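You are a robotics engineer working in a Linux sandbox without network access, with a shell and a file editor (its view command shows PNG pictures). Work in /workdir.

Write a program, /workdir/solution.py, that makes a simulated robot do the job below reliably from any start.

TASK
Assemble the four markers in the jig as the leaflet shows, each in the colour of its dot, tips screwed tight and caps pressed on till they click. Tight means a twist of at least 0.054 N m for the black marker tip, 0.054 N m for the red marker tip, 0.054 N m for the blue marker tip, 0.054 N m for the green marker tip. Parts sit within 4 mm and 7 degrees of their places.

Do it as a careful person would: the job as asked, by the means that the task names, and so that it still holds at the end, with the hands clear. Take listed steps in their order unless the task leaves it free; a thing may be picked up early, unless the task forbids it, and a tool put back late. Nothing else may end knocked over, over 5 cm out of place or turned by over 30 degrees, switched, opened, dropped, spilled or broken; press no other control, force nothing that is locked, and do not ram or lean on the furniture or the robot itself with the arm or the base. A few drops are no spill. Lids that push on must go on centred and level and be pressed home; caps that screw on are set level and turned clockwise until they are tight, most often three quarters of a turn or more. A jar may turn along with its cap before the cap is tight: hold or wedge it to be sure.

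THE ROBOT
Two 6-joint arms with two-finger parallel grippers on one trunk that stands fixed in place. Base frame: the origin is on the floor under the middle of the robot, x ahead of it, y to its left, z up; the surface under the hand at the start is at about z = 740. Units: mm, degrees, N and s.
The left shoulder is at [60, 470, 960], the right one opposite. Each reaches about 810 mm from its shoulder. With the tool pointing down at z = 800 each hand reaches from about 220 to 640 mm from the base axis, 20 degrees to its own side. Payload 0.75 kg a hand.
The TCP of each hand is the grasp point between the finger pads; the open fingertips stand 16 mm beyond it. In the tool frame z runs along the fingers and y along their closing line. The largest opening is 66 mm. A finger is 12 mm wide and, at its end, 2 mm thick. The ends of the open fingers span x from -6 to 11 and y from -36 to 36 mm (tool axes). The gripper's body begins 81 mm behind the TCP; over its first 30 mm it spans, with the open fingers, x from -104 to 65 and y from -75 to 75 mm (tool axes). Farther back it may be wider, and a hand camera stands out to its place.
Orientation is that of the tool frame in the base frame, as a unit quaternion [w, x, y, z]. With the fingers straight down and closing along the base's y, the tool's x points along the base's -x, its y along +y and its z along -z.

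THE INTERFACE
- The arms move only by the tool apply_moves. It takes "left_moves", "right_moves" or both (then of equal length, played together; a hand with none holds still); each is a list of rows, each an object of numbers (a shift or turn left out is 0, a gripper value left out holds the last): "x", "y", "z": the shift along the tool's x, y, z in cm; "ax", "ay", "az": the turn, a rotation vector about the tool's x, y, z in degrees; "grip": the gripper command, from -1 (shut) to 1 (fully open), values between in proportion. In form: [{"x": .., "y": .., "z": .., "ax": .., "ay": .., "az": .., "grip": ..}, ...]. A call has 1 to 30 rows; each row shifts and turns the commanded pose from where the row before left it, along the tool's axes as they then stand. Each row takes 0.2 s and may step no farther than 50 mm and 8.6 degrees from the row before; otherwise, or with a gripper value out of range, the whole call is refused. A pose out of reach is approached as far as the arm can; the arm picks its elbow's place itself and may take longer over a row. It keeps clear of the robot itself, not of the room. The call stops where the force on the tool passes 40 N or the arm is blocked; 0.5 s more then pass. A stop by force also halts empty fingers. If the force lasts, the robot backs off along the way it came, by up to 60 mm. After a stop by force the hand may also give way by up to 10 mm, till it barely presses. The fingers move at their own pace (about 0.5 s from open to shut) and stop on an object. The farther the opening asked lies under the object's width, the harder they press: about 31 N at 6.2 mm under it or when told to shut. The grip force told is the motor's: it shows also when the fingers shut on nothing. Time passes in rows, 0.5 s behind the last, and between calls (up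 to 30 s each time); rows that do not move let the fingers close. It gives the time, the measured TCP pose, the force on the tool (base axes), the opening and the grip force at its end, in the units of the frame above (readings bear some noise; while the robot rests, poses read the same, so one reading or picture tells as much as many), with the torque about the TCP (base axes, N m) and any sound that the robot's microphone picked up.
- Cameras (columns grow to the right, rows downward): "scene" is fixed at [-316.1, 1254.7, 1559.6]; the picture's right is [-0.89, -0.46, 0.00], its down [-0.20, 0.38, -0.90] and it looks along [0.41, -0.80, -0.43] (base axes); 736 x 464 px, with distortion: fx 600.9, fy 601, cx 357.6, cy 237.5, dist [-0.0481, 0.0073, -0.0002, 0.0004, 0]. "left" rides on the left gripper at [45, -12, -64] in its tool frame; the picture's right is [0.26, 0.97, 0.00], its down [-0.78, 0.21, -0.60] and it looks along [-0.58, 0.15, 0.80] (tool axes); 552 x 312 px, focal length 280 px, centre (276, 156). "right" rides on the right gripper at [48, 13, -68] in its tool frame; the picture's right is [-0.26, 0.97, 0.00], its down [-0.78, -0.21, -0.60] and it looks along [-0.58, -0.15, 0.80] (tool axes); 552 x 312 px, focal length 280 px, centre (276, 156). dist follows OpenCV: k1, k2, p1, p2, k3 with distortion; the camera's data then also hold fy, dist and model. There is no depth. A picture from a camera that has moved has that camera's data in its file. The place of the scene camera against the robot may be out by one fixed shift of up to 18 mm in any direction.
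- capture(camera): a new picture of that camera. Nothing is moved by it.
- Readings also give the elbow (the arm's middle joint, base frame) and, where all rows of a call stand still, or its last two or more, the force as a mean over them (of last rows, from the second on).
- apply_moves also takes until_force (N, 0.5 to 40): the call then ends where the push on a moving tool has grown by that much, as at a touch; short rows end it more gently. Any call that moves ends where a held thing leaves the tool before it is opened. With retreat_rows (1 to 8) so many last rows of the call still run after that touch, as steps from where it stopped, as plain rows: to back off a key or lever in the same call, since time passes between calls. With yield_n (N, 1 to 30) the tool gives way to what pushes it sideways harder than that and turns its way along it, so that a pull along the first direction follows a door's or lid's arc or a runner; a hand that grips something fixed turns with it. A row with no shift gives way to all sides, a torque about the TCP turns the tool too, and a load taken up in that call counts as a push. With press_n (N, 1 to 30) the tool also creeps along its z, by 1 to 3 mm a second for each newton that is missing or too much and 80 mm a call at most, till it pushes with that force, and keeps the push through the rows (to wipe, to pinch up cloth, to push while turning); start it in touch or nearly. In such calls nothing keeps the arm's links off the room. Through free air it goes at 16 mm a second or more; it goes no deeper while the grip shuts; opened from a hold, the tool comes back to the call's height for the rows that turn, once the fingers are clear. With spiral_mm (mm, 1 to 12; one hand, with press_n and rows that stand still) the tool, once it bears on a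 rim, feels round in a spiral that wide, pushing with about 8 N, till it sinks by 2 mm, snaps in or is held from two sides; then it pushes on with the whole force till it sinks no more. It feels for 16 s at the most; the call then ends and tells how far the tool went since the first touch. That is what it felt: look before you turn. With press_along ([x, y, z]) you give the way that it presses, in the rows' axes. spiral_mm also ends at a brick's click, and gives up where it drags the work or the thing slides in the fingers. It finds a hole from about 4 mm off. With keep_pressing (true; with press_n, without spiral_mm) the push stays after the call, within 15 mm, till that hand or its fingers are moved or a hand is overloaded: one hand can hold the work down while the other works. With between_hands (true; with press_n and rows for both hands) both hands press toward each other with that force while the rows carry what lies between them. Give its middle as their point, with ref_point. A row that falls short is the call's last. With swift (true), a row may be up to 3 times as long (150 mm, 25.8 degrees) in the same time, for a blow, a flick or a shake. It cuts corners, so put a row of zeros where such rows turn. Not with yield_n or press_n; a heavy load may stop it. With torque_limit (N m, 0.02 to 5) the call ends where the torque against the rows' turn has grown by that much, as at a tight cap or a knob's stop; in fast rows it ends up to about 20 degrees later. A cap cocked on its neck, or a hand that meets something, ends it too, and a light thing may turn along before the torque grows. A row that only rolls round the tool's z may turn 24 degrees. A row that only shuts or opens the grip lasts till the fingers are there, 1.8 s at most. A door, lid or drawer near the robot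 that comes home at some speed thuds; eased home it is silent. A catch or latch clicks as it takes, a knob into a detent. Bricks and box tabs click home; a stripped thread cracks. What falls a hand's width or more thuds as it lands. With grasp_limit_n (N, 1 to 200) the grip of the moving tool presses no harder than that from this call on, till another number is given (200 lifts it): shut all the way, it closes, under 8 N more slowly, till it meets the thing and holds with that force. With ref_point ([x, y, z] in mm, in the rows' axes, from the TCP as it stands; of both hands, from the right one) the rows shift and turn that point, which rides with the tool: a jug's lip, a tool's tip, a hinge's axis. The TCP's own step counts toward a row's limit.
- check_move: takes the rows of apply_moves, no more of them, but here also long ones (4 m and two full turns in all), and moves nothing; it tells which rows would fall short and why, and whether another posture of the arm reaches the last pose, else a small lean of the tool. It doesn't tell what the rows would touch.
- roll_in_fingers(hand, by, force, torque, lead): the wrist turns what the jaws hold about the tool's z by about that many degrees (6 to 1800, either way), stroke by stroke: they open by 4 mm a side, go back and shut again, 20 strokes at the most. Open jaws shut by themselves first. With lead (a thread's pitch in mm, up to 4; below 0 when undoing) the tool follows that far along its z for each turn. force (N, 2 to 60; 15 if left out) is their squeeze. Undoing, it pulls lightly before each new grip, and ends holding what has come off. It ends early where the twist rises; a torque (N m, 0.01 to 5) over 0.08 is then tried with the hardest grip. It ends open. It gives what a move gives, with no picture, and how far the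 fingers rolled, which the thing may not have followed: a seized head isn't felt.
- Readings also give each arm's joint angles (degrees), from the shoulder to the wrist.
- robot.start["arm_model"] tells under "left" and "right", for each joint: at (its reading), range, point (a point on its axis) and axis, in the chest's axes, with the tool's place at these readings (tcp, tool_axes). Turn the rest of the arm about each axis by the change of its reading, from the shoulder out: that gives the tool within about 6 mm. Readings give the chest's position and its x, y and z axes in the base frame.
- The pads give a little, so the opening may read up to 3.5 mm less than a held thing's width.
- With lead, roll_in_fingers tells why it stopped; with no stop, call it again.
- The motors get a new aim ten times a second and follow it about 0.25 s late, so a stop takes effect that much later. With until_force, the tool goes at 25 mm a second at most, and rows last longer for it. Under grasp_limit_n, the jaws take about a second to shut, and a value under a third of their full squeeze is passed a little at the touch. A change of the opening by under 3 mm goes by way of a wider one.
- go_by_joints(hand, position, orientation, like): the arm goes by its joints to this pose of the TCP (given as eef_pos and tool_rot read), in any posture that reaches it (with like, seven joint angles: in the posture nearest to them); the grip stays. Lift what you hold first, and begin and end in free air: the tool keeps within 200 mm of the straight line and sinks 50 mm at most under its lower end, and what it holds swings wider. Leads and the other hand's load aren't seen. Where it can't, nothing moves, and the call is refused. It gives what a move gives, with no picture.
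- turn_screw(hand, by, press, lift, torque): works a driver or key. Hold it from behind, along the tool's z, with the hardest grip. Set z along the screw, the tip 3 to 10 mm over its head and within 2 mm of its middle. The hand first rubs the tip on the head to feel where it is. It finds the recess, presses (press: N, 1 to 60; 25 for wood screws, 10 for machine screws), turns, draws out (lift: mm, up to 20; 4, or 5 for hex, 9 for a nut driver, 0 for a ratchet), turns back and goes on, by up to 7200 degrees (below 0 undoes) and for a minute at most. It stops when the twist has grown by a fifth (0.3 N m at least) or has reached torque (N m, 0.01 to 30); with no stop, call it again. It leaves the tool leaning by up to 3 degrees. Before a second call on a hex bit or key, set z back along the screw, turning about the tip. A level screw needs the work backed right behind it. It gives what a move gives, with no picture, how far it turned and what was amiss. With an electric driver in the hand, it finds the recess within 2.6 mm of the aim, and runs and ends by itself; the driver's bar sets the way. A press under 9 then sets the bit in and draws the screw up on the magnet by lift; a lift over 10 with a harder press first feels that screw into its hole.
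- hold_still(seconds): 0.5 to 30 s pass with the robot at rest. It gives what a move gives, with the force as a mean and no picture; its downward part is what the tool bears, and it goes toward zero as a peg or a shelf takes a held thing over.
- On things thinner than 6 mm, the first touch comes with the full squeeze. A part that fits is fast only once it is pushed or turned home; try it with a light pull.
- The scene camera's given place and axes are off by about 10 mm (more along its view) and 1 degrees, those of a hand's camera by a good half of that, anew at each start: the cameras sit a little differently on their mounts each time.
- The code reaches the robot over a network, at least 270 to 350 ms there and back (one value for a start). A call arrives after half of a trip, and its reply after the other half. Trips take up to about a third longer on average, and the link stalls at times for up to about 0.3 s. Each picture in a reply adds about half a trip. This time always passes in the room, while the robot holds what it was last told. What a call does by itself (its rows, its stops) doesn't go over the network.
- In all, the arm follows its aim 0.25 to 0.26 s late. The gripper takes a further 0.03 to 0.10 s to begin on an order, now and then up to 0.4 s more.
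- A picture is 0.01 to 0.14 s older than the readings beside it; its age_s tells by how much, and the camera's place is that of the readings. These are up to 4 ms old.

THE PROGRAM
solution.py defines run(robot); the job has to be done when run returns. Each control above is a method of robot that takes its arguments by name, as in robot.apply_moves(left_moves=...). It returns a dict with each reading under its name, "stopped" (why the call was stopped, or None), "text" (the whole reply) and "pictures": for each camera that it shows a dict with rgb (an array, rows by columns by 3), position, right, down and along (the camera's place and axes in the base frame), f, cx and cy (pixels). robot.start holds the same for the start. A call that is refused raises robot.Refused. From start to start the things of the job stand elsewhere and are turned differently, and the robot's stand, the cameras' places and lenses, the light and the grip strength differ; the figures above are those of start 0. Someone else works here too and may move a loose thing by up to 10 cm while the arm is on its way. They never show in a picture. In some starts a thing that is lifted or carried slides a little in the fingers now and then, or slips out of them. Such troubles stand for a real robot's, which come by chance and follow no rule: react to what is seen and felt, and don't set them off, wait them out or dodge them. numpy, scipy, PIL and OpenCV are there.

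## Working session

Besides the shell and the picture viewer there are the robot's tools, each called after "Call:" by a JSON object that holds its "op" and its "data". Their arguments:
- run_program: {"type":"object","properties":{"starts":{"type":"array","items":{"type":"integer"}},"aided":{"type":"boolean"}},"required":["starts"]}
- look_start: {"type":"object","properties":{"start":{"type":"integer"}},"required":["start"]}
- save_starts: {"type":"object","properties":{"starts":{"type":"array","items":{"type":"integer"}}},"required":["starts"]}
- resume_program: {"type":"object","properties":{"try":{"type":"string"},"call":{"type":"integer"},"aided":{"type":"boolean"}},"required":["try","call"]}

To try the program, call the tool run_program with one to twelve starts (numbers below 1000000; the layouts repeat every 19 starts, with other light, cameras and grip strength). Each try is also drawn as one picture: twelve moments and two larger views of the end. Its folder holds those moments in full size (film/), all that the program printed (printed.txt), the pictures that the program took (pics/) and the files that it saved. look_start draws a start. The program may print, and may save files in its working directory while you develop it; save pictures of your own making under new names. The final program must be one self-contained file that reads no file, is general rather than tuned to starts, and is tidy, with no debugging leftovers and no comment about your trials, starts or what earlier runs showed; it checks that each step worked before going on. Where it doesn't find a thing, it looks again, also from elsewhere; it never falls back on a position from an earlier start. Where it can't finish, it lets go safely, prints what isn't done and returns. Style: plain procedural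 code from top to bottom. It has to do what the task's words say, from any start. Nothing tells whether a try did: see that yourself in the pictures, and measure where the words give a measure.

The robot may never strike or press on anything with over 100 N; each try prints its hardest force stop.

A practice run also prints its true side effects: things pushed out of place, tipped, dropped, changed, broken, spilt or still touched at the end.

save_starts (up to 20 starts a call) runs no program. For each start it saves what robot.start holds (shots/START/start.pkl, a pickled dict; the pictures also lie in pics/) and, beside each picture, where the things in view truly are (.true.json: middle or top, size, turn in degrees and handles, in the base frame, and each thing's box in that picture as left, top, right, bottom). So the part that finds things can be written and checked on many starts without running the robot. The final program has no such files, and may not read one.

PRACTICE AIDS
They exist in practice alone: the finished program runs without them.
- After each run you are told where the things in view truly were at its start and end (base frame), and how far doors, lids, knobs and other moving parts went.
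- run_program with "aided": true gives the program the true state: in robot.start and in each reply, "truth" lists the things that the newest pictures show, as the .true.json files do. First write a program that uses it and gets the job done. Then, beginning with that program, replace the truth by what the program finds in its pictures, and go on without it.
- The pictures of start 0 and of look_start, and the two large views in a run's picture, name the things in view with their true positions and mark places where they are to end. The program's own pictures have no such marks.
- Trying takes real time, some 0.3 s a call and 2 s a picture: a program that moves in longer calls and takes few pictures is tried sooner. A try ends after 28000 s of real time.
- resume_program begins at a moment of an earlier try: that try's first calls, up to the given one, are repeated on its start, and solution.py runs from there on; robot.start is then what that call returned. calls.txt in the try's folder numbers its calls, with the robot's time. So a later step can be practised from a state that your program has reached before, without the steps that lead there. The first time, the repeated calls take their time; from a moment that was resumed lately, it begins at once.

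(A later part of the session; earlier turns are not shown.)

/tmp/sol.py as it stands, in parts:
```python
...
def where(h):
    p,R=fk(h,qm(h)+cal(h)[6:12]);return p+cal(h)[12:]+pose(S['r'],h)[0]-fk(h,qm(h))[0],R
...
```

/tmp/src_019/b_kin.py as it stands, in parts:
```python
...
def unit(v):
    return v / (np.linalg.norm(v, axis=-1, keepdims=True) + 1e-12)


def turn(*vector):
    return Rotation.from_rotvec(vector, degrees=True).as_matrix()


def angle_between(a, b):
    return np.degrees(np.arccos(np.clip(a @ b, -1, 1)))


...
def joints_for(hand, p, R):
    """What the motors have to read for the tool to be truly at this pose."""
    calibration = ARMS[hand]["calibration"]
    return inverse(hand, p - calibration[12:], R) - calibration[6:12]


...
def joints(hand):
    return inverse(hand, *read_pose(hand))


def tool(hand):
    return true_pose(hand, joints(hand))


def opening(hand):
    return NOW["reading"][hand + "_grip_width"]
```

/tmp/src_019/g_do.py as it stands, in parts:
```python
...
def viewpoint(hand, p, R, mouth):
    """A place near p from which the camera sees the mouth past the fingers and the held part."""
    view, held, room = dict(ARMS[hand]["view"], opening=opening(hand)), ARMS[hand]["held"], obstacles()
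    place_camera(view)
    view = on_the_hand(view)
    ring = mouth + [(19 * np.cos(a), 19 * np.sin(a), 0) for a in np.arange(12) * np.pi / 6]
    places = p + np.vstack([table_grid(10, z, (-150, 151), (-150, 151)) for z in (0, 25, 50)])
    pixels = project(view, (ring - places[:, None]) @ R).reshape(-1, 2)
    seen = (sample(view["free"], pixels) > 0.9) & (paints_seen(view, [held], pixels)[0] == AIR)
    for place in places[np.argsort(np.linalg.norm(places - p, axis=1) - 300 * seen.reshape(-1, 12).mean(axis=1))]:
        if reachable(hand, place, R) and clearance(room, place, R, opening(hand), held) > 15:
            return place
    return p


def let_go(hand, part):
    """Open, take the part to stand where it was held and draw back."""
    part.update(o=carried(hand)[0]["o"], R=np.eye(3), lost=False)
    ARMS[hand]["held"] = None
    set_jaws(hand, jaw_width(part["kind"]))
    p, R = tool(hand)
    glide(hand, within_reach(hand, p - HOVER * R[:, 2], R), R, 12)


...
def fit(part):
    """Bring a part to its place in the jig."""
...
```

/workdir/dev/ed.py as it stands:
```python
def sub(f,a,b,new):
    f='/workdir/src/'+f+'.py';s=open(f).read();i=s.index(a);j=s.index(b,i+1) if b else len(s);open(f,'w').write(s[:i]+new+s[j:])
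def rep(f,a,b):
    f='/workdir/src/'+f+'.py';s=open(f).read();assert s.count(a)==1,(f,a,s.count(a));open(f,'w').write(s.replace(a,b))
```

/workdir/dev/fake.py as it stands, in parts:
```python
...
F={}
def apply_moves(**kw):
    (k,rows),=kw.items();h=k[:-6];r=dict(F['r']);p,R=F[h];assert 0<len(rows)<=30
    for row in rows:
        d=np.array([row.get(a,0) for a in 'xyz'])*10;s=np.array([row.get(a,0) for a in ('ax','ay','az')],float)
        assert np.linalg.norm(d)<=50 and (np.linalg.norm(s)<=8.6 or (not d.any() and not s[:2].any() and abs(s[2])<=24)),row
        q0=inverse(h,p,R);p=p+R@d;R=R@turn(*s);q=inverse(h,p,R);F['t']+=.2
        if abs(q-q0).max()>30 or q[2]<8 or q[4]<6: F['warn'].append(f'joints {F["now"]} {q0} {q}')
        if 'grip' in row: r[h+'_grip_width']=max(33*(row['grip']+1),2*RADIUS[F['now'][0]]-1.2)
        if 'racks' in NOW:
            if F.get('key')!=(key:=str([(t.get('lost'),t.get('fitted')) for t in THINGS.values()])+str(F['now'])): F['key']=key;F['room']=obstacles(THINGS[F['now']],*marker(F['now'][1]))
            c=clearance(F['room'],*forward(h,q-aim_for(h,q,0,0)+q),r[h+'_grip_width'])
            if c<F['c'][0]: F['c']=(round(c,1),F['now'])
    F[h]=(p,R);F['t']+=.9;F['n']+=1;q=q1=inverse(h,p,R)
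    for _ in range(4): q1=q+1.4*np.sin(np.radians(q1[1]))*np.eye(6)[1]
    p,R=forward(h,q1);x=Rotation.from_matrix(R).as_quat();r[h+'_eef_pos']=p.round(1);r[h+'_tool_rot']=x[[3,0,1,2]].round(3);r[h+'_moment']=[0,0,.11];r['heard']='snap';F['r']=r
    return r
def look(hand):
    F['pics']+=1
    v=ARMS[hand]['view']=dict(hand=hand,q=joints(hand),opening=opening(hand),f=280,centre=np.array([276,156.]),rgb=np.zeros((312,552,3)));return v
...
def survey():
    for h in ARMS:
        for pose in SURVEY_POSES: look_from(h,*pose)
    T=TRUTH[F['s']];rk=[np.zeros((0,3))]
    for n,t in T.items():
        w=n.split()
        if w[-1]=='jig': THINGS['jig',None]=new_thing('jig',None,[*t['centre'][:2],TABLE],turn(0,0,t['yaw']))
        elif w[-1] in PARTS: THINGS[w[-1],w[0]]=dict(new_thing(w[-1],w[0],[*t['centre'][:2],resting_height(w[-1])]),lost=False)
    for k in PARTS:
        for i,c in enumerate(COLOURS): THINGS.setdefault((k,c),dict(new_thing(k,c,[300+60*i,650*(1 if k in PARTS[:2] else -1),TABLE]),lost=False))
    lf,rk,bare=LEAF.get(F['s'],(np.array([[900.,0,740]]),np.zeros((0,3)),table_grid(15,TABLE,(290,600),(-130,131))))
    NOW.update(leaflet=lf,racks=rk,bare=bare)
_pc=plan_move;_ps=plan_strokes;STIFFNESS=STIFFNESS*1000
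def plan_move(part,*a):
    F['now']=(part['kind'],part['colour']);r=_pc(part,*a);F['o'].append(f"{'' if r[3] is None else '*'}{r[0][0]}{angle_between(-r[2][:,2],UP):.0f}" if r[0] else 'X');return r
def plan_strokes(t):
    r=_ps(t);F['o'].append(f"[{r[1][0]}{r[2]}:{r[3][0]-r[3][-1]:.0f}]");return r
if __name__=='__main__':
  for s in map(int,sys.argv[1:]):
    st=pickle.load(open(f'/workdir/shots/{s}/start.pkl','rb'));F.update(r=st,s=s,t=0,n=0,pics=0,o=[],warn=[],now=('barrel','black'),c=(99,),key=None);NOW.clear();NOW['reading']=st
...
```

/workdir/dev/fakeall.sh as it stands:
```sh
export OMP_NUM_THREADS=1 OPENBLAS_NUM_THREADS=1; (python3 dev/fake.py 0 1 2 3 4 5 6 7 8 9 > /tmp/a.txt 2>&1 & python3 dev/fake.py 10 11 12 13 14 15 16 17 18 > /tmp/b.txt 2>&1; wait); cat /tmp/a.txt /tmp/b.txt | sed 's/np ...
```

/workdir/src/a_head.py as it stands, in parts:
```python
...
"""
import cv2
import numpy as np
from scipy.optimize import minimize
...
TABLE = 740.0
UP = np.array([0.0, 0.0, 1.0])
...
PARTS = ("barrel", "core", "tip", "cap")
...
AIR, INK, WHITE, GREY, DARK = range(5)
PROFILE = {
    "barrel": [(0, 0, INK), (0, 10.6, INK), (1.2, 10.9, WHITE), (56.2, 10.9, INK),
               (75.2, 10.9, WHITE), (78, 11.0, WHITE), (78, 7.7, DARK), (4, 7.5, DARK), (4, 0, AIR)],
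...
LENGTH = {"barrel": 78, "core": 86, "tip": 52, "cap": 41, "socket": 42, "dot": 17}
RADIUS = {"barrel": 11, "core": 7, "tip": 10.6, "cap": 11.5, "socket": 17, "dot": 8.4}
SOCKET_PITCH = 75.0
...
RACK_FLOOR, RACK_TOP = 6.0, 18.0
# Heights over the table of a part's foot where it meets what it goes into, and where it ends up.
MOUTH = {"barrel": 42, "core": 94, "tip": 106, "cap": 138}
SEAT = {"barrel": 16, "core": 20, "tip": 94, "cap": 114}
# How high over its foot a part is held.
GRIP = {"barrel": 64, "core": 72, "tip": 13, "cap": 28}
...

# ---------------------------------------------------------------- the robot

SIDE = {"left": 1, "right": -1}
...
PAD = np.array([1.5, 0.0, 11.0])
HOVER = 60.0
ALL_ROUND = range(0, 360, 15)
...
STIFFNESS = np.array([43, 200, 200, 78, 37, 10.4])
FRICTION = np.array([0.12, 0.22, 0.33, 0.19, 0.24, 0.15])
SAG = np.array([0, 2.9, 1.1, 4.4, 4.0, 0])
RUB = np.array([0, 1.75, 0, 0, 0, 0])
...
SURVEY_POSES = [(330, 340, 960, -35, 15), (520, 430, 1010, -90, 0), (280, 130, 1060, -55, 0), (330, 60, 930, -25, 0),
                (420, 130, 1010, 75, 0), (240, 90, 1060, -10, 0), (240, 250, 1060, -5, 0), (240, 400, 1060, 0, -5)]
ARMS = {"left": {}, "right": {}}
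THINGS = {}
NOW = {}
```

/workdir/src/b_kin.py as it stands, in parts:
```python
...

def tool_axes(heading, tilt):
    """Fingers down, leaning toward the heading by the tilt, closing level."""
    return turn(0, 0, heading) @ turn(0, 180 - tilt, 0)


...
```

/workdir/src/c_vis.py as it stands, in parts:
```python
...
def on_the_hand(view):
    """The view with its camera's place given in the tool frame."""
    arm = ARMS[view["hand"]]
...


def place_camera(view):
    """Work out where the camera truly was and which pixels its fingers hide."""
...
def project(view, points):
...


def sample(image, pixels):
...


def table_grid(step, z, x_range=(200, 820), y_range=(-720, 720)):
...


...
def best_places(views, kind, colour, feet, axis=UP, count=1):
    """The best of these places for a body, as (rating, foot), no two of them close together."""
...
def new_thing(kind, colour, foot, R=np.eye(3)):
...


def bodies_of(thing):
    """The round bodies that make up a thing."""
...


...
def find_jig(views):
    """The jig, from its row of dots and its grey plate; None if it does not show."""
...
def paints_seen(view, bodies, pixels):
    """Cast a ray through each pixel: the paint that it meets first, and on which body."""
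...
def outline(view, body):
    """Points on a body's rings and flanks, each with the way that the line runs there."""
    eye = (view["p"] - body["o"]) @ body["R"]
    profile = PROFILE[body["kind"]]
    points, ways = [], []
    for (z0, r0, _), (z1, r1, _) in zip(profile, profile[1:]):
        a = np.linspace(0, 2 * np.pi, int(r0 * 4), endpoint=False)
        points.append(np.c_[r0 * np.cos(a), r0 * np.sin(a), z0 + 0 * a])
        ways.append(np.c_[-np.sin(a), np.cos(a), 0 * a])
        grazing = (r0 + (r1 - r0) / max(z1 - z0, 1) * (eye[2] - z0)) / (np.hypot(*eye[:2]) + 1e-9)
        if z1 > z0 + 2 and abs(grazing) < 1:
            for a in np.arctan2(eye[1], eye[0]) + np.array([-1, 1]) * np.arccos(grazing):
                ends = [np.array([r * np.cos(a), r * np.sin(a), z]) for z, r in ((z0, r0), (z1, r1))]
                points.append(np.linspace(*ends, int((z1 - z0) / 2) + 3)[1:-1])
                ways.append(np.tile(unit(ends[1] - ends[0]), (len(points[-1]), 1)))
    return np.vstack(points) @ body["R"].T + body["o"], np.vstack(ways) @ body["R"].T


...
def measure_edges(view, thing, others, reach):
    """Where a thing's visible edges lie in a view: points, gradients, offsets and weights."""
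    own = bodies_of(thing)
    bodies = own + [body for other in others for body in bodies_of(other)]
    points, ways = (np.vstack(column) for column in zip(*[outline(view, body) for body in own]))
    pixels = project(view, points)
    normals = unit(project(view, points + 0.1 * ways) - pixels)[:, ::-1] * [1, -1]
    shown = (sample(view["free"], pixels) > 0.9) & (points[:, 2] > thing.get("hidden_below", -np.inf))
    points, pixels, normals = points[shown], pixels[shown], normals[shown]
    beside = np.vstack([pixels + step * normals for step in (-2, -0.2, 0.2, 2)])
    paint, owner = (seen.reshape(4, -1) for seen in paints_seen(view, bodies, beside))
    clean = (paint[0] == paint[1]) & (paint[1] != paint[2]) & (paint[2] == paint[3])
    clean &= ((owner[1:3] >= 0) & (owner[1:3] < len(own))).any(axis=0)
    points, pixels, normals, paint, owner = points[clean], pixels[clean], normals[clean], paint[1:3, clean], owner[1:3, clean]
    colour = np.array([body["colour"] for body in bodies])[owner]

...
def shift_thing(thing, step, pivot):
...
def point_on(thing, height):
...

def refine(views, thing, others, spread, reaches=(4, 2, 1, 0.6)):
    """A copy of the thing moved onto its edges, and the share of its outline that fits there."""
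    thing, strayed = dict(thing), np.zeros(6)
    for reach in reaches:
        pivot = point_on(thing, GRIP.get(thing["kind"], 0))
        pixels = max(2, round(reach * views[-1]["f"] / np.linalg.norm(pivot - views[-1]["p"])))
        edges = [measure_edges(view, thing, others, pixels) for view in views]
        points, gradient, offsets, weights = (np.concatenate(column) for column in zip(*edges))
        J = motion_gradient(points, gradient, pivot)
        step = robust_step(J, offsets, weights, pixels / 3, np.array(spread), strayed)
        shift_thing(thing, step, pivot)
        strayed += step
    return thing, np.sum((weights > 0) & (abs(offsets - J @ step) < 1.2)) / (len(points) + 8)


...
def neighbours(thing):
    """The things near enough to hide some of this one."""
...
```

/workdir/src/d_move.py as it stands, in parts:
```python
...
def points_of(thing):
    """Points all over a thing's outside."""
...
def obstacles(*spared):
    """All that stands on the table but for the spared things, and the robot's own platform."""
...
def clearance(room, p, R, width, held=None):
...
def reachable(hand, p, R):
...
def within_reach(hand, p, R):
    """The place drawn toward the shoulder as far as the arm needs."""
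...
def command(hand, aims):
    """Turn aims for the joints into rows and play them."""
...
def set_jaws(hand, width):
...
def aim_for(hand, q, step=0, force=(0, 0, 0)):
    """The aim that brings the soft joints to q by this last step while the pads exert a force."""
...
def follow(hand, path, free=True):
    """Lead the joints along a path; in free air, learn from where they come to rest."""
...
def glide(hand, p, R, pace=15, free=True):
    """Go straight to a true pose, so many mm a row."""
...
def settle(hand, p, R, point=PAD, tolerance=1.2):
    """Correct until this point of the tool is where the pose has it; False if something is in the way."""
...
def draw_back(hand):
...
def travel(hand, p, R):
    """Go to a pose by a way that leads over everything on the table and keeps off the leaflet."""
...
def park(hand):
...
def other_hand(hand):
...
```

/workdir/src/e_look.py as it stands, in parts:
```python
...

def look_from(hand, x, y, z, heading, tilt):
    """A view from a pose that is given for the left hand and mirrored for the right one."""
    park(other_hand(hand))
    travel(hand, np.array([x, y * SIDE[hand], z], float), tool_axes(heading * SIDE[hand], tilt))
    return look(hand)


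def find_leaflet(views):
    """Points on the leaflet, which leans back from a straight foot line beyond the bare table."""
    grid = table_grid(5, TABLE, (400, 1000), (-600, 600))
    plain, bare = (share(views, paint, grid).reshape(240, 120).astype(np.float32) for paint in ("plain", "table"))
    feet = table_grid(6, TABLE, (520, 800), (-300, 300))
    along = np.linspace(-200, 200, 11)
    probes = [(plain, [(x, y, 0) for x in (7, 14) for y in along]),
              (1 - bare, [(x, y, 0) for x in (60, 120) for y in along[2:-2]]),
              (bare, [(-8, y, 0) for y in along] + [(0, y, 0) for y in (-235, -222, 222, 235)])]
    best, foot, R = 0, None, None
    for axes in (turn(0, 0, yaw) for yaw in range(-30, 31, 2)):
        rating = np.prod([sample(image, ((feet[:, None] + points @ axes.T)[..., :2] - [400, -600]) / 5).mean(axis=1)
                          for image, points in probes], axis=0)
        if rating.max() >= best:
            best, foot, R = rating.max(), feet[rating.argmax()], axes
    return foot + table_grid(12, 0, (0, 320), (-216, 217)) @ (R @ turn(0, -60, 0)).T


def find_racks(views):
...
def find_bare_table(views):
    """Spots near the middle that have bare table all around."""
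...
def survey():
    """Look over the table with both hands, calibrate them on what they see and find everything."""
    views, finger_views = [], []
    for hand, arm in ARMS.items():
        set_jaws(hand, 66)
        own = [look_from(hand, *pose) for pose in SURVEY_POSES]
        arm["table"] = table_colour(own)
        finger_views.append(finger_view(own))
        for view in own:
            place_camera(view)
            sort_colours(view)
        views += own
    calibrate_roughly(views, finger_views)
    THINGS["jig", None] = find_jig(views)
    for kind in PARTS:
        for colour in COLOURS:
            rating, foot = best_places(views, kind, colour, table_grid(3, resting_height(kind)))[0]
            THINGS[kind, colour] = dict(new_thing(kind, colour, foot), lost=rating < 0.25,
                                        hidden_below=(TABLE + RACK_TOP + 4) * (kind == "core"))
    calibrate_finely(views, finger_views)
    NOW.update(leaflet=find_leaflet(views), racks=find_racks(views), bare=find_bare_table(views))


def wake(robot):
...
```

View /workdir/dev/m.png

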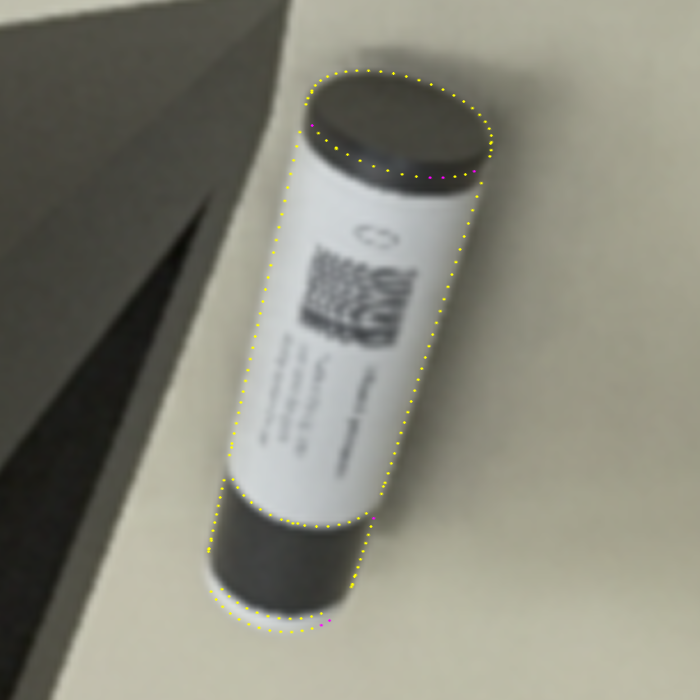

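```bash
cd /workdir; cat > src/f_plan.py <<'E'


# ---------------------------------------------------------------- planning

def seat_of(part):
    """The part as it has to stand in the jig."""
    jig = THINGS["jig", None]
    offset = [(COLOURS.index(part["colour"]) - 1.5) * SOCKET_PITCH, 0, SEAT[part["kind"]]]
    return new_thing(part["kind"], part["colour"], jig["o"] + jig["R"] @ offset)


def marker(colour):
    """The parts that are in this colour's socket."""
    return [THINGS[kind, colour] for kind in PARTS if THINGS[kind, colour].get("fitted")]


def jaw_width(kind):
    return 2 * RADIUS[kind] + 16


def grip_place(part, R):
    """Where the TCP is when the pads hold a part."""
    return np.maximum(point_on(part, GRIP[part["kind"]]), [-np.inf, -np.inf, TABLE + 10]) - R @ PAD


def best_stance(hand, room, part, pitch, limit=np.inf):
    """The best way to hold a part with its axis at this angle to the fingers: (cost, tool axes)."""
    lean, bearing = angle_between(part["R"][:, 2], UP), heading_of(part["R"][:, 2])
    stances = [(bearing, pitch - lean), (bearing + 180, pitch + lean)]
    if not 8 < lean < 172:
        stances = [(heading, pitch if lean < 90 else pitch % 360 - 180) for heading in ALL_ROUND]
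    best = np.inf, None
    for heading, tilt in stances:
        if abs(tilt) > 70 or (tilt / 12) ** 2 > limit:
            continue
        R = tool_axes(heading, tilt)
        p = grip_place(part, R)
        if all(reachable(hand, p + shift, R) for shift in (0, 35 * UP, -HOVER * R[:, 2])):
            gap = min(clearance(room, p + shift, R, jaw_width(part["kind"]))
                      for shift in (0, 35 * UP, -HOVER / 2 * R[:, 2], -HOVER * R[:, 2]))
            q = joints_for(hand, p, R)
            cost = np.sum(np.square([tilt / 12, max(0, 16 - gap) / 3, max(0, 40 - q[2]) / 10, q[3] / 50, q[5] / 90]))
            if gap > 1 and cost < best[0]:
                best = cost, R
    return best


def plan_carry(part, goal):
    """How to take a part and bring it into the goal's pose: (cost, hand, axes to take, axes to put)."""
    itself = THINGS[part["kind"], part["colour"]]
    room = obstacles(itself)
    room_at_goal = obstacles(itself, *marker(part["colour"])) if goal.get("fitted") else room
    best = np.inf, None, None, None
    for pitch in sorted(range(-160, 161, 5), key=abs):
        for hand in ARMS:
            take = best_stance(hand, room, part, pitch, best[0])
            if take[0] < best[0]:
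                put = best_stance(hand, room_at_goal, goal, pitch, best[0] - take[0])
                if take[0] + put[0] < best[0]:
                    best = take[0] + put[0], hand, take[1], put[1]
    return best


def rests_for(part):
    """Poses for a part on the bare table near both arms, standing ones first, the best first."""
    spots, kind = NOW["bare"], part["kind"]
    room = obstacles(THINGS[kind, part["colour"]]).query(spots + 20 * UP)[0]
    farthest = np.max([np.linalg.norm((spots - arm["shoulder"])[:, :2], axis=1) for arm in ARMS.values()], axis=0)
    cost = np.where(room > 30, np.maximum(farthest, 560) / 2 - np.minimum(room, 70), np.inf)
    standing, lying = [], []
    while len(standing) < 8 and np.isfinite(cost).any():
        best = cost.argmin()
        standing.append(new_thing(kind, part["colour"], spots[best]))
        for R in (part_axes(bearing, 90) for bearing in (120, 240) if room[best] > LENGTH[kind] / 2 + 12):
            lying.append(new_thing(kind, part["colour"], spots[best] + RADIUS[kind] * UP - LENGTH[kind] / 2 * R[:, 2], R))
        cost[np.linalg.norm(spots - spots[best], axis=1) < 40] = np.inf
    return standing, lying


def plan_move(part):
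    """The next carry of a part, into the jig or to where it can be taken anew: (hand, take, put, goal)."""
    seat = dict(seat_of(part), fitted=True)
    cost, *direct = plan_carry(part, seat)
    standing, lying = rests_for(part)
    for rest in standing if cost > 18 else []:
        first, *carry = plan_carry(part, rest)
        if first + 12 < cost and first + 12 + plan_carry(rest, seat)[0] < cost:
            return *carry, rest
    for rest in lying if cost == np.inf else []:
        first, *carry = plan_carry(part, rest)
        if first < cost and plan_carry(rest, standing[0])[0] < cost:
            return *carry, rest
    return *direct, seat


def stroke_pose(tip, heading, tilt):
    R = tool_axes(heading, tilt)
    return point_on(tip, GRIP["tip"]) - R @ (PAD * [tilt > 0, 1, 1]), R


def plan_strokes(tip):
    """The hand, the tilt and the falling headings for the longest clockwise strokes round a tip."""
    room = obstacles(*marker(tip["colour"]))
    best = np.inf, None, None, None
    for hand, arm in ARMS.items():
        for tilt in range(0, 66, 5):
            run, last = [], None
            for heading in heading_of(tip["o"] - arm["shoulder"]) - np.arange(-155, 156, 5):
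                p, R = stroke_pose(tip, heading, tilt)
                q = joints_for(hand, p, R)
                good = reachable(hand, p, R) and q[2] > 26 and clearance(room, p, R, jaw_width("tip")) > 8
                run = (run if run and abs(q - last).max() < 20 else []) + [heading] if good else []
                last = q
                if len(run) > 3 and 220 / len(run) + tilt / 6 < best[0]:
                    best = 220 / len(run) + tilt / 6, hand, tilt, run
    return best[1:]
E
cat > src/g_track.py <<'E'


# ---------------------------------------------------------------- keeping track

def carried(hand):
    """The held part in the base frame, as a list of one or none."""
    held, (p, R) = ARMS[hand]["held"], tool(hand)
    return [dict(held, o=p + R @ held["o"], R=R @ held["R"])] if held else []


def best_fit(views, guesses, others, spread):
    """The best that refining makes of these guesses, from near by and from farther off."""
    return max((refine(views, guess, others, spread, reaches) for guess in guesses
                for reaches in ((3, 1.5, 1, 0.6), (10, 6, 3, 1.5, 1, 0.6))), key=lambda fit: fit[1])


def sight(view, thing):
    """Correct a thing's place from a view; False where it is not about there."""
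    found, quality = best_fit([view], [thing], neighbours(thing) + carried(view["hand"]), [10, 10, 1.5, 0, 0, 5])
    if quality > SEEN:
        thing.update(found)
    return quality > SEEN


def holds(hand, kind):
    return abs(opening(hand) - 2 * RADIUS[kind] + 1.2) < 3


def sight_held(view):
    """Correct how the held part lies in the fingers; False where it does not show there."""
    arm = ARMS[view["hand"]]
    guesses = [dict(arm["held"]) for _ in range(5)]
    for guess, swing in zip(guesses, (0, -12, 12, -28, 28)):
        shift_thing(guess, np.array([0, 0, 0, 0, swing, 0]), PAD)
    found, quality = best_fit([on_the_hand(view)], guesses[:1], [], [3, 0.5, 8, 1, 8, 0.5])
    if quality < 0.6:
        found, quality = best_fit([on_the_hand(view)], guesses, [], [8, 0.5, 30, 2, 20, 1])
    if quality > SEEN:
        arm["held"] = found
    return quality > SEEN


def views_around(point):
    """Close views of a point from three sides, by the nearer hand."""
    hand = min(ARMS, key=lambda name: np.linalg.norm(point - ARMS[name]["shoulder"]))
    room, outward, views = obstacles(), heading_of(point - ARMS[hand]["shoulder"]), []
    park(other_hand(hand))
    set_jaws(hand, 66)
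    for side in (-1, 0, 1):
        for swing, tilt, distance in product((100, 70, 45, 25, 10), (0, 15, 30, 45), (190, 230, 280)):
            R = tool_axes(outward + side * swing, tilt)
            p = point - R @ [46 - 0.45 * distance, 0, 0.89 * distance - 66]
            if reachable(hand, p, R) and clearance(room, p, R, 66) > 20:
                travel(hand, p, R)
                views.append(look(hand))
                break
    return views


def unexplained(view, colour):
    """The view without the ink of this colour that the known things account for."""
    bodies = [body for thing in THINGS.values() if not thing.get("lost") for body in bodies_of(thing)]
    rows, columns = np.nonzero((view["like"][colour] * view["free"])[::2, ::2] > 0.2)
    paint, owner = paints_seen(view, bodies, 2 * np.c_[columns, rows])
    same = np.array([body["colour"] == colour for body in bodies])[owner]
    known = np.zeros_like(view["free"])
    known[2 * rows, 2 * columns] = (paint == INK) & same | (paint == DARK) & (colour == "black")
    rest = view["like"][colour] * (1 - cv2.dilate(known, np.ones((5, 5))))
    return dict(view, like={**view["like"], colour: rest})


def likely_poses(views, part, spots, step):
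    """Poses in which a part may stand or lie over these spots of the table, the likeliest first."""
    kind, colour = part["kind"], part["colour"]
    views, poses = [unexplained(view, colour) for view in views], []
    for bearing, lean, height in [(0, 0, 0), (0, 180, LENGTH[kind])] + [(b, 90, RADIUS[kind]) for b in range(0, 360, step)]:
        R = part_axes(bearing, lean)
        feet = np.vstack([spots + UP * (height + floor) for floor in (0, RACK_FLOOR, RACK_TOP - 1)])
        poses += [(rating, new_thing(kind, colour, foot, R)) for rating, foot in best_places(views, kind, colour, feet, R[:, 2], 2)]
    return [pose for rating, pose in sorted(poses, key=lambda entry: -entry[0]) if rating > 0.05]


def inspect(part, guess):
    """Look closely for a part at and around a guess; True where it is found there."""
    for _ in range(2):
        centre = middle_of(guess)
        views = views_around(centre)
        if not views:
            return False
        spots = centre * [1, 1, 0] + table_grid(3, TABLE, (-150, 150), (-150, 150))
        guess, quality = max((best_fit(views, [pose], neighbours(pose), [20, 20, 20, 30, 30, 30])
                              for pose in [guess] + likely_poses(views, part, spots, 15)[:8]), key=lambda fit: fit[1])
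        if quality < SEEN:
            return False
        if np.linalg.norm(middle_of(guess) - centre) < 30:
            break
    upright = angle_between(guess["R"][:, 2], UP) < 8
    part.update(o=guess["o"], R=np.eye(3) if upright else guess["R"], lost=False)
    part["fitted"] = upright and in_place(part)
    return True


def in_place(part):
    miss = part["o"] - seat_of(part)["o"]
    return np.hypot(*miss[:2]) < 7 and abs(miss[2] - 2) < 6


def look_around():
    """Look over the table again with the free hands, and follow the jig if it has moved."""
    views = [view for hand in ARMS if not ARMS[hand]["held"] for view in survey_views(hand)]
    jig = THINGS["jig", None]
    found, quality = best_fit(views, [jig, find_jig(views) or jig], neighbours(jig), [20, 20, 0, 0, 0, 10])
    if quality > SEEN:
        for part in (part for colour in COLOURS for part in marker(colour)):
            part["o"] = found["o"] + found["R"] @ jig["R"].T @ (part["o"] - jig["o"])
        jig.update(found)
    if len(views) == 2 * len(SURVEY_POSES):
        NOW.update(racks=find_racks(views), bare=find_bare_table(views))
    return views


def find_again(part):
    """Look for a part where it was last, then all over the table."""
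    if inspect(part, part):
        return True
    guesses = likely_poses(look_around(), part, table_grid(4, TABLE), 30)
    guesses = [part] * part.get("fitted", False) + guesses
    for _ in range(4):
        if guesses and inspect(part, guesses[0]):
            return True
        guesses = [guess for guess in guesses if np.linalg.norm(middle_of(guess) - middle_of(guesses[0])) > 60]
    return False
E
rm src/g_do.py; cat > src/h_do.py <<'E'


# ---------------------------------------------------------------- handling

def approach(hand, part, R):
    """Bring the open fingers round a part by sight; False where it is gone or out of their reach."""
    park(other_hand(hand))
    set_jaws(hand, jaw_width(part["kind"]))
    if not travel(hand, within_reach(hand, grip_place(part, R) - HOVER * R[:, 2], R), R):
        return False
    for steps in ([(HOVER - 10, 4), (0, 2)], [(0, 1.2)]):
        part["lost"] = not sight(look(hand), part)
        for back, tolerance in steps:
            if part["lost"] or not settle(hand, within_reach(hand, grip_place(part, R) - back * R[:, 2], R), R, PAD, tolerance):
                draw_back(hand)
                return False
    return True


def pick(hand, part, R):
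    """Take a part with the tool turned so and lift it; False where that came to nothing."""
    kind = part["kind"]
    if not approach(hand, part, R):
        return False
    set_jaws(hand, 0)
    part["lost"] = True
    if not holds(hand, kind):
        let_go(hand, kind)
        return False
    p, R = tool(hand)
    axis = part["R"][:, 2] @ R
    swing = np.degrees(np.arctan2(axis[0], axis[2]))
    ARMS[hand]["held"] = new_thing(kind, part["colour"], (part["o"] - p) @ R * [1, 0, 1], turn(0, swing, 0))
    glide(hand, p + 35 * UP, R, 8)
    return True


def holding_pose(hand, R, goal):
    """The tool pose near these axes that has the held part in the goal's pose."""
    held = ARMS[hand]["held"]
    axis, wanted = R @ held["R"][:, 2], goal["R"][:, 2]
    R = turn(*unit(np.cross(axis, wanted)) * angle_between(axis, wanted)) @ R
    return goal["o"] - R @ held["o"], R


def still_held(hand, part):
    """Feel and see that the part is in the fingers; if it fell, note where."""
    if not holds(hand, part["kind"]):
        part.update(o=middle_of(carried(hand)[0]) * [1, 1, 0] + TABLE * UP, R=np.eye(3))
        let_go(hand, part["kind"])
        return False
    return sight_held(look(hand))


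def let_go(hand, kind):
    ARMS[hand]["held"] = None
    set_jaws(hand, jaw_width(kind))
    draw_back(hand)


def set_down(hand, part, R, goal):
    """Put the held part on the table."""
    p, R = holding_pose(hand, R, goal)
    for _ in range(3):
        if not holds(hand, part["kind"]) or travel(hand, p + 30 * UP, R):
            break
    seen = still_held(hand, part)
    if ARMS[hand]["held"]:
        p, R = holding_pose(hand, R, goal)
        settle(hand, p + 5 * UP, R, PAD, 3)
        glide(hand, p - 2 * UP, R, 3, free=False)
        part.update(o=np.r_[carried(hand)[0]["o"][:2], goal["o"][2]], R=goal["R"], lost=not seen)
        let_go(hand, part["kind"])


def put_aside(hand):
    """Get rid of the held part gently, wherever there is room."""
    held = ARMS[hand]["held"]
    part, room = THINGS[held["kind"], held["colour"]], obstacles()
    pitch = np.degrees(np.arctan2(-held["R"][0, 2], -held["R"][2, 2]))
    for rest in sum(rests_for(part), []):
        _, R = best_stance(hand, room, rest, pitch)
        if R is not None:
            return set_down(hand, part, R, rest)
    p, R = tool(hand)
    glide(hand, p - UP * (points_of(carried(hand)[0])[:, 2].min() - TABLE - RACK_TOP), R, 5, free=False)
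    let_go(hand, part["kind"])


def viewpoint(hand, p, R, mouth):
    """A place near p from which the camera sees the mouth past the fingers and the held part."""
    view, held, room = dict(ARMS[hand]["view"], opening=opening(hand)), ARMS[hand]["held"], obstacles()
    place_camera(view)
    view = on_the_hand(view)
    rings = mouth + [(19 * np.cos(a), 19 * np.sin(a), z) for a in np.arange(8) * np.pi / 4 for z in (0, -25)]
    places = p + np.vstack([table_grid(10, z, (-150, 151), (-150, 151)) for z in (0, 25, 50)])
    pixels = project(view, (rings - places[:, None]) @ R).reshape(-1, 2)
    seen = (sample(view["free"], pixels) > 0.9) & (paints_seen(view, [held], pixels)[0] == AIR)
    for place in places[np.argsort(np.linalg.norm(places - p, axis=1) - 400 * seen.reshape(-1, 16).mean(axis=1))]:
        if reachable(hand, place, R) and clearance(room, place, R, opening(hand), held) > 15:
            return place
    return p


def base_of(part):
    """What a part goes into or onto."""
    if part["kind"] == "barrel":
        return THINGS["jig", None]
    return THINGS["tip" if part["kind"] == "cap" else "barrel", part["colour"]]


def at_mouth(part):
    """The part as it stands when it is about to enter its base."""
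    base = seat_of(part) if part["kind"] == "barrel" else base_of(part)
    foot = np.r_[base["o"][:2], THINGS["jig", None]["o"][2] + MOUTH[part["kind"]]]
    return new_thing(part["kind"], part["colour"], foot)


def enter(hand, part, R):
    """Line the held part up over its base by sight and lead it in; False where it did not enter."""
    p, R = holding_pose(hand, R, at_mouth(part))
    arrived = travel(hand, viewpoint(hand, p + 22 * UP, R, at_mouth(part)["o"]), R)
    if not still_held(hand, part) or not arrived:
        return False
    if not sight(ARMS[hand]["view"], base_of(part)):
        look_around()
        park(other_hand(hand))
        return False
    p, R = holding_pose(hand, R, at_mouth(part))
    for _ in range(3):
        glide(hand, p + 14 * UP, R, 10)
        if not still_held(hand, part):
            return False
        p, R = holding_pose(hand, R, at_mouth(part))
        if settle(hand, p + 4 * UP, R, ARMS[hand]["held"]["o"], 0.8) and holds(hand, part["kind"]):
            glide(hand, p - 7 * UP, R, 3, free=False)
            if tool(hand)[0][2] < p[2] - 3.5:
                return True
    glide(hand, p + 14 * UP, R, 10)
    return False


def press(hand):
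    """Push the gripped cap down, harder each time; True once it clicks."""
    for share in (0.3, 0.45, 0.6):
        if "snap" not in NOW["heard"]:
            q, force = joints(hand), -UP * share * NOW["reading"][hand + "_grip_force"]
            if command(hand, [aim_for(hand, q, 0, force * s) for s in (0.3, 0.6, 0.8, 1, 1)]):
                command(hand, [aim_for(hand, joints(hand), 0, force * s) for s in (0.4, 0)])
    return "snap" in NOW["heard"]


def insert(hand, part, R):
    """Put the held part into or onto its marker."""
    kind = part["kind"]
    if not any(ARMS[hand]["held"] and enter(hand, part, R) for _ in range(4)):
        return
    NOW["heard"] = ""
    p, R = holding_pose(hand, R, at_mouth(part))
    glide(hand, p - (MOUTH[kind] - RELEASE[kind]) * UP, R, 4, free=False)
    fast = press(hand) if kind == "cap" else kind != "tip"
    let_go(hand, kind)
    part.update(at_mouth(part), fitted=True, turned=0)
    part["o"][2] += SEAT[kind] - MOUTH[kind] + THREAD_RISE * (kind == "tip")
    part["lost"] = not (sight(look(hand), part) and in_place(part))
    part["fast"] = fast


def press_home(cap):
    """Take hold of a cap that sits on its tip and press it on."""
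    _, hand, R, _ = plan_carry(cap, cap)
    if hand and approach(hand, cap, R):
        NOW["heard"] = ""
        set_jaws(hand, 0)
        cap["fast"] = holds(hand, "cap") and press(hand)
        let_go(hand, "cap")


def stroke(hand, path, force):
    """Grip the tip, turn it along the path while bearing on it and let go; False where that failed."""
    set_jaws(hand, 0)
    force = force * NOW["reading"][hand + "_grip_force"]
    aims = [aim_for(hand, path[0], 0, force * s) for s in (0.4, 0.8, 1)]
    aims += [aim_for(hand, q, 3 * step, force) for q, step in zip(path[1:], np.diff(path, axis=0))]
    done = holds(hand, "tip") and command(hand, aims) and command(hand, [aim_for(hand, path[-1], 0, force * s) for s in (0.5, 0)])
    set_jaws(hand, 34)
    return done


def screw(tip):
    """Turn a tip home. Pressing down and sideways wedges the barrel in its socket, so that it
    turns along only under a greater twist than the tip needs."""
    hand, tilt, headings = plan_strokes(tip)
    if not hand or not approach(hand, tip, tool_axes(headings[0], tilt)):
        return
    sweep = headings[0] - headings[-1]
    headings = np.linspace(headings[0], headings[-1], int(sweep / (8 if tilt else 20)) + 2)
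    sideways = unit(np.cross(UP, tip["o"] - ARMS[hand]["shoulder"]))
    while not tip["fast"] and not tip["lost"]:
        poses = [stroke_pose(tip, heading, tilt) for heading in headings]
        path = [joints_for(hand, *pose) for pose in poses]
        force = -0.3 * UP if tip["turned"] + sweep < THREAD_TURN + 50 else 0.08 * sideways - 0.45 * UP
        if not (settle(hand, *poses[0]) and stroke(hand, path, force) and follow(hand, path[-2::-1])):
            break
        tip["o"] = tip["o"] - UP * THREAD_RISE * np.clip(THREAD_TURN - tip["turned"], 0, sweep) / THREAD_TURN
        tip["turned"] += sweep
        tip["lost"] = not sight(look(hand), tip)
        tip["fast"] = tip["turned"] > THREAD_TURN + 250
    draw_back(hand)


def finished(part):
    return part.get("fitted") and not part["lost"] and (part.get("fast") or part["kind"] in ("barrel", "core"))


def advance(part):
    """Take the next step that a part needs, whatever has become of it."""
    if part["lost"]:
        find_again(part)
    elif part.get("fitted"):
        screw(part) if part["kind"] == "tip" else press_home(part)
    else:
        hand, take, put, goal = plan_move(part)
        if hand and pick(hand, part, take):
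            insert(hand, part, put) if goal.get("fitted") else set_down(hand, part, put, goal)
            if ARMS[hand]["held"]:
                put_aside(hand)


def remoteness(colour):
    return min(np.linalg.norm(seat_of(THINGS["barrel", colour])["o"] - arm["shoulder"]) for arm in ARMS.values())


def run(robot):
    wake(robot)
    survey()
    colours = sorted(COLOURS, key=remoteness, reverse=True)
    for kind in PARTS:
        for colour in list(colours):
            part = THINGS[kind, colour]
            for _ in range(10):
                if not finished(part):
                    advance(part)
            if not finished(part):
                print(f"Not done: the {colour} marker, from its {kind} on.")
                colours.remove(colour)
    for hand in ARMS:
        park(hand)
E
python3 - <<'E'
exec(open('/workdir/dev/ed.py').read())
rep('a_head','import cv2\n','from itertools import product\n\nimport cv2\n')
rep('a_head','(0, 10.6, INK), (1.2, 10.9, WHITE)','(0, 10.5, INK), (3.8, 10.9, WHITE)')
rep('a_head','''# Heights over the table of a part's foot where it meets what it goes into, and where it ends up.
MOUTH = {"barrel": 42, "core": 94, "tip": 106, "cap": 138}
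''','''# Heights over the table of a part's foot: where it meets its base, is let go and ends up.
MOUTH = {"barrel": 42, "core": 94, "tip": 106, "cap": 138}
RELEASE = {"barrel": 18, "core": 31, "tip": 96, "cap": 114}
''')
rep('a_head','''# How high over its foot''','''THREAD_TURN, THREAD_RISE = 900, 4.0
# How high over its foot''')
rep('a_head','''
# ---------------------------------------------------------------- the robot''','''SEEN = 0.45  # the share of its outline that has to fit for a thing to count as seen

# ---------------------------------------------------------------- the robot''')
rep('b_kin','''def tool_axes(heading, tilt):
    """Fingers down, leaning toward the heading by the tilt, closing level."""
    return turn(0, 0, heading) @ turn(0, 180 - tilt, 0)
''','''def heading_of(v):
    return np.degrees(np.arctan2(v[1], v[0]))


def part_axes(bearing, lean):
    return turn(0, 0, bearing) @ turn(0, lean, 0)


def tool_axes(heading, tilt):
    """Fingers down, leaning toward the heading by the tilt, closing level."""
    return part_axes(heading, 180 - tilt)
''')
rep('c_vis','''(sample(view["free"], pixels) > 0.9) & (points[:, 2] > thing.get("hidden_below", -np.inf))''','''sample(view["free"], pixels) > 0.9''')
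rep('c_vis','''def refine(views, thing, others, spread, reaches=(4, 2, 1, 0.6)):''','''def middle_of(part):
    return point_on(part, LENGTH[part["kind"]] / 2)


def refine(views, thing, others, spread, reaches):''')
rep('c_vis','(len(points) + 8)','(len(points) + 8 * len(views))')
rep('c_vis','int(r0 * 4)','int(13 * r0 ** 0.5)')
sub('e_look','def look_from','def find_leaflet','''def survey_views(hand):
    """Views from poses that are given for the left hand and mirrored for the right one."""
    park(other_hand(hand))
    set_jaws(hand, 66)
    views = []
    for x, y, z, heading, tilt in SURVEY_POSES:
        travel(hand, np.array([x, y * SIDE[hand], z], float), tool_axes(heading * SIDE[hand], tilt))
        views.append(look(hand))
    return views


''')
rep('e_look','''        set_jaws(hand, 66)
        own = [look_from(hand, *pose) for pose in SURVEY_POSES]
''','''        own = survey_views(hand)
''')
rep('e_look','''lost=rating < 0.25,
                                        hidden_below=(TABLE + RACK_TOP + 4) * (kind == "core"))''','''lost=rating < 0.25, fitted=False, fast=False, turned=0)''')
f='/workdir/dev/fake.py';s=open(f).read()
s=s.replace("for pose in SURVEY_POSES: look_from(h,*pose)","survey_views(h)").replace("lost=False)","lost=False,fitted=False,fast=False,turned=0)")
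s=s.replace("q-aim_for(h,q,0,0)+q","q").replace("    for _ in range(4): q1=q+1.4*np.sin(np.radians(q1[1]))*np.eye(6)[1]\n","").replace("STIFFNESS=STIFFNESS*1000","STIFFNESS=STIFFNESS*1000;SAG=SAG*0;FRICTION=FRICTION*0;RUB=RUB*0")
s=s.replace("'' if r[3] is None else '*'","'' if r[3].get('fitted') else '*'").replace('''F['o'].append(f"[{r[1][0]}{r[2]}:{r[3][0]-r[3][-1]:.0f}]")''','''F['o'].append(f"[{r[0][0]}{r[1]}:{r[2][0]-r[2][-1]:.0f}]" if r[0] else '[X]')''')
open(f,'w').write(s)
E
time sh dev/fakeall.sh
```

```text
0 cpu 12 t 1033 calls 399 pics 133 ((15.2), ('core', 'red')) l5 r15 *l0 r0 r0 l5 l20 *l0 r0 *l0 r0 r15 [l15:150] r5 [r0:310] r0 [r0:310] r0 [r0:310] r20 r5 r0 r0 0 []
1 cpu 9 t 1046 calls 400 pics 133 ((14.3), ('core', 'green')) l5 l20 l0 l0 l5 l20 l0 l0 r15 [l15:150] r5 [r0:310] l10 [l0:310] *r0 l0 [l0:310] r15 r5 *r0 l0 *r0 l0 0 []
2 cpu 8 t 1051 calls 404 pics 134 ((15.4), ('cap', 'blue')) l5 l5 l20 l10 l5 l0 l0 l0 *r10 l5 [l10:140] *r0 l0 [l0:310] r30 [l0:310] r15 [l0:310] *r0 l10 l10 l20 r35 0 []
3 cpu 8 t 1090 calls 429 pics 146 ((4.4), ('cap', 'black')) l15 l5 l30 l0 l15 l5 l30 r0 l0 r5 [r10:150] r20 [l0:310] r0 [r0:310] *r0 l0 [l0:310] r10 r25 r0 l15 0 []
Not done: the black marker, from its cap on.
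4 cpu 37 t 1111 calls 443 pics 139 ((16.8), ('tip', 'green')) l30 l15 l0 l5 l30 l15 l0 l0 r25 [r40:100] *r10 l15 [l25:110] l5 [l0:310] l0 [l0:310] X X X X X X X X X X r35 *r0 l0 *r0 l0 0 []
5 cpu 10 t 1202 calls 463 pics 147 ((15.6), ('tip', 'red')) l25 l10 *l0 r0 l0 l25 l10 *l0 r5 l0 r15 [r25:110] *r0 l10 [l20:130] r10 [r0:310] *r15 l0 [l0:310] r25 l20 r5 *r0 l0 0 []
6 cpu 9 t 968 calls 375 pics 128 ((7.4), ('cap', 'blue')) l10 l0 l25 r20 l10 l0 l25 *l0 r0 r10 [r20:130] r25 [l0:310] r0 [r0:310] r0 [r0:310] r10 r30 r25 r0 0 []
7 cpu 9 t 1008 calls 389 pics 131 ((14.0), ('tip', 'red')) l10 l0 l25 l35 l10 l5 l25 l0 r10 [r10:130] r20 [l0:310] r10 [r0:310] *r25 l0 [l0:310] r10 r25 r0 *r0 l0 0 []
8 cpu 9 t 1004 calls 388 pics 131 ((9.9), ('tip', 'black')) l10 l5 l25 *l0 r0 l10 l0 l25 *l0 r0 r10 [r20:130] l15 [l0:310] r0 [r0:310] r35 [r0:310] r10 l25 r0 r0 0 []
9 cpu 9 t 1141 calls 443 pics 142 ((11.7), ('cap', 'blue')) l15 l30 l15 l0 l15 l30 l5 l0 r25 [l25:110] r10 [r15:120] *r5 l5 [l0:310] *r0 l0 [l0:310] l35 r10 l10 *r10 l0 0 []
10 cpu 33 t 1221 calls 529 pics 159 ((15.1), ('core', 'green')) r45 l35 l25 l15 l50 l35 l25 l15 r45 [r50:40] r25 [r45:100] r10 [r15:120] r0 [r0:310] r45 r25 r10 r0 0 []
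Not done: the red marker, from its core on.
11 cpu 25 t 3146 calls 1451 pics 488 ((10.0), ('cap', 'black')) l25 l15 r30 *l10 r0 l25 l25 l25 l25 l25 l25 l25 l25 l25 l25 l15 l15 l15 l15 l15 l15 l15 l15 l15 l15 *l0 r15 *l0 r0 *r0 l15 [l30:110] r15 [r25:120] r0 [r0:310] *r20 l20 r15 r5 0 []
12 cpu 8 t 989 calls 386 pics 131 ((10.5), ('tip', 'black')) l10 l0 l25 *l0 r0 l10 l0 l25 *l0 r0 r25 [r20:130] r25 [l0:310] r20 [r0:310] r10 [r0:310] r10 r30 r0 r0 0 []
13 cpu 8 t 1037 calls 398 pics 133 ((15.2), ('tip', 'red')) l30 l20 r25 *l0 r0 l5 l20 *l0 r0 *l0 r0 r15 [l15:150] r10 [r0:310] r0 [r0:310] r0 [r0:310] r15 r5 r0 r0 0 []
14 cpu 8 t 1016 calls 392 pics 131 ((14.2), ('tip', 'black')) l10 l0 r15 *l0 r0 l10 l0 l25 *l0 r0 r10 [r20:130] r25 [l0:310] r15 [r0:310] r0 [r0:310] r10 l25 r0 r0 0 []
15 cpu 10 t 985 calls 379 pics 128 ((1.5), ('cap', 'blue')) l10 l0 l25 r0 l10 l0 l25 *l0 r0 r20 [r20:130] r25 [l0:310] r0 [r0:310] r0 [r0:310] r10 l25 l60 r10 0 []
16 cpu 7 t 946 calls 372 pics 127 ((14.8), ('core', 'black')) l25 l20 l15 l15 l25 l20 l15 l15 r20 [r35:110] r5 [r0:310] r0 [r0:310] r0 [r0:310] r20 r5 r0 r0 0 []
17 cpu 7 t 916 calls 354 pics 123 ((12.4), ('cap', 'black')) l10 l0 l25 l5 l10 l0 l25 l0 r0 [r0:310] r15 [l0:310] r15 [r0:310] *r0 l0 [l0:310] r10 r15 r0 l25 0 []
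18 cpu 8 t 977 calls 377 pics 128 ((14.2), ('tip', 'black')) l10 l10 l25 r30 l10 l0 l25 *l0 r0 r10 [r20:130] r25 [l0:310] r0 [r0:310] r15 [r0:310] r10 r30 r10 r0 0 []
real	2m0.716s
user	3m35.350s
sys	0m0.800s
```

```bash
cd /workdir; cat > /tmp/d.py <<'E'
import sys;sys.argv=['x']
exec(open('/workdir/dev/fake.py').read().replace("map(int,sys.argv[1:])","[11]").replace("if __name__","""_s=settle
def settle(h,p,R,*a):
    r=_s(h,p,R,*a)
    if not r: print('settle',F['now'],p,tool(h)[0],joints_for(h,p,R));raise SystemExit
    return r
_e=enter
def enter(h,part,R):
    r=_e(h,part,R)
    if not r: print('enter',F['now'],tool(h)[0],joints(h),holding_pose(h,R,at_mouth(part))[0]);raise SystemExit
    return r
if __name__"""))
E
python3 /tmp/d.py
```

```text
settle ('core', 'red') [546.2   6.2 920.6] [540.9  11.2 917.9] [-43.5  72.3   8.5  -0.7  74.3   1.6]
```

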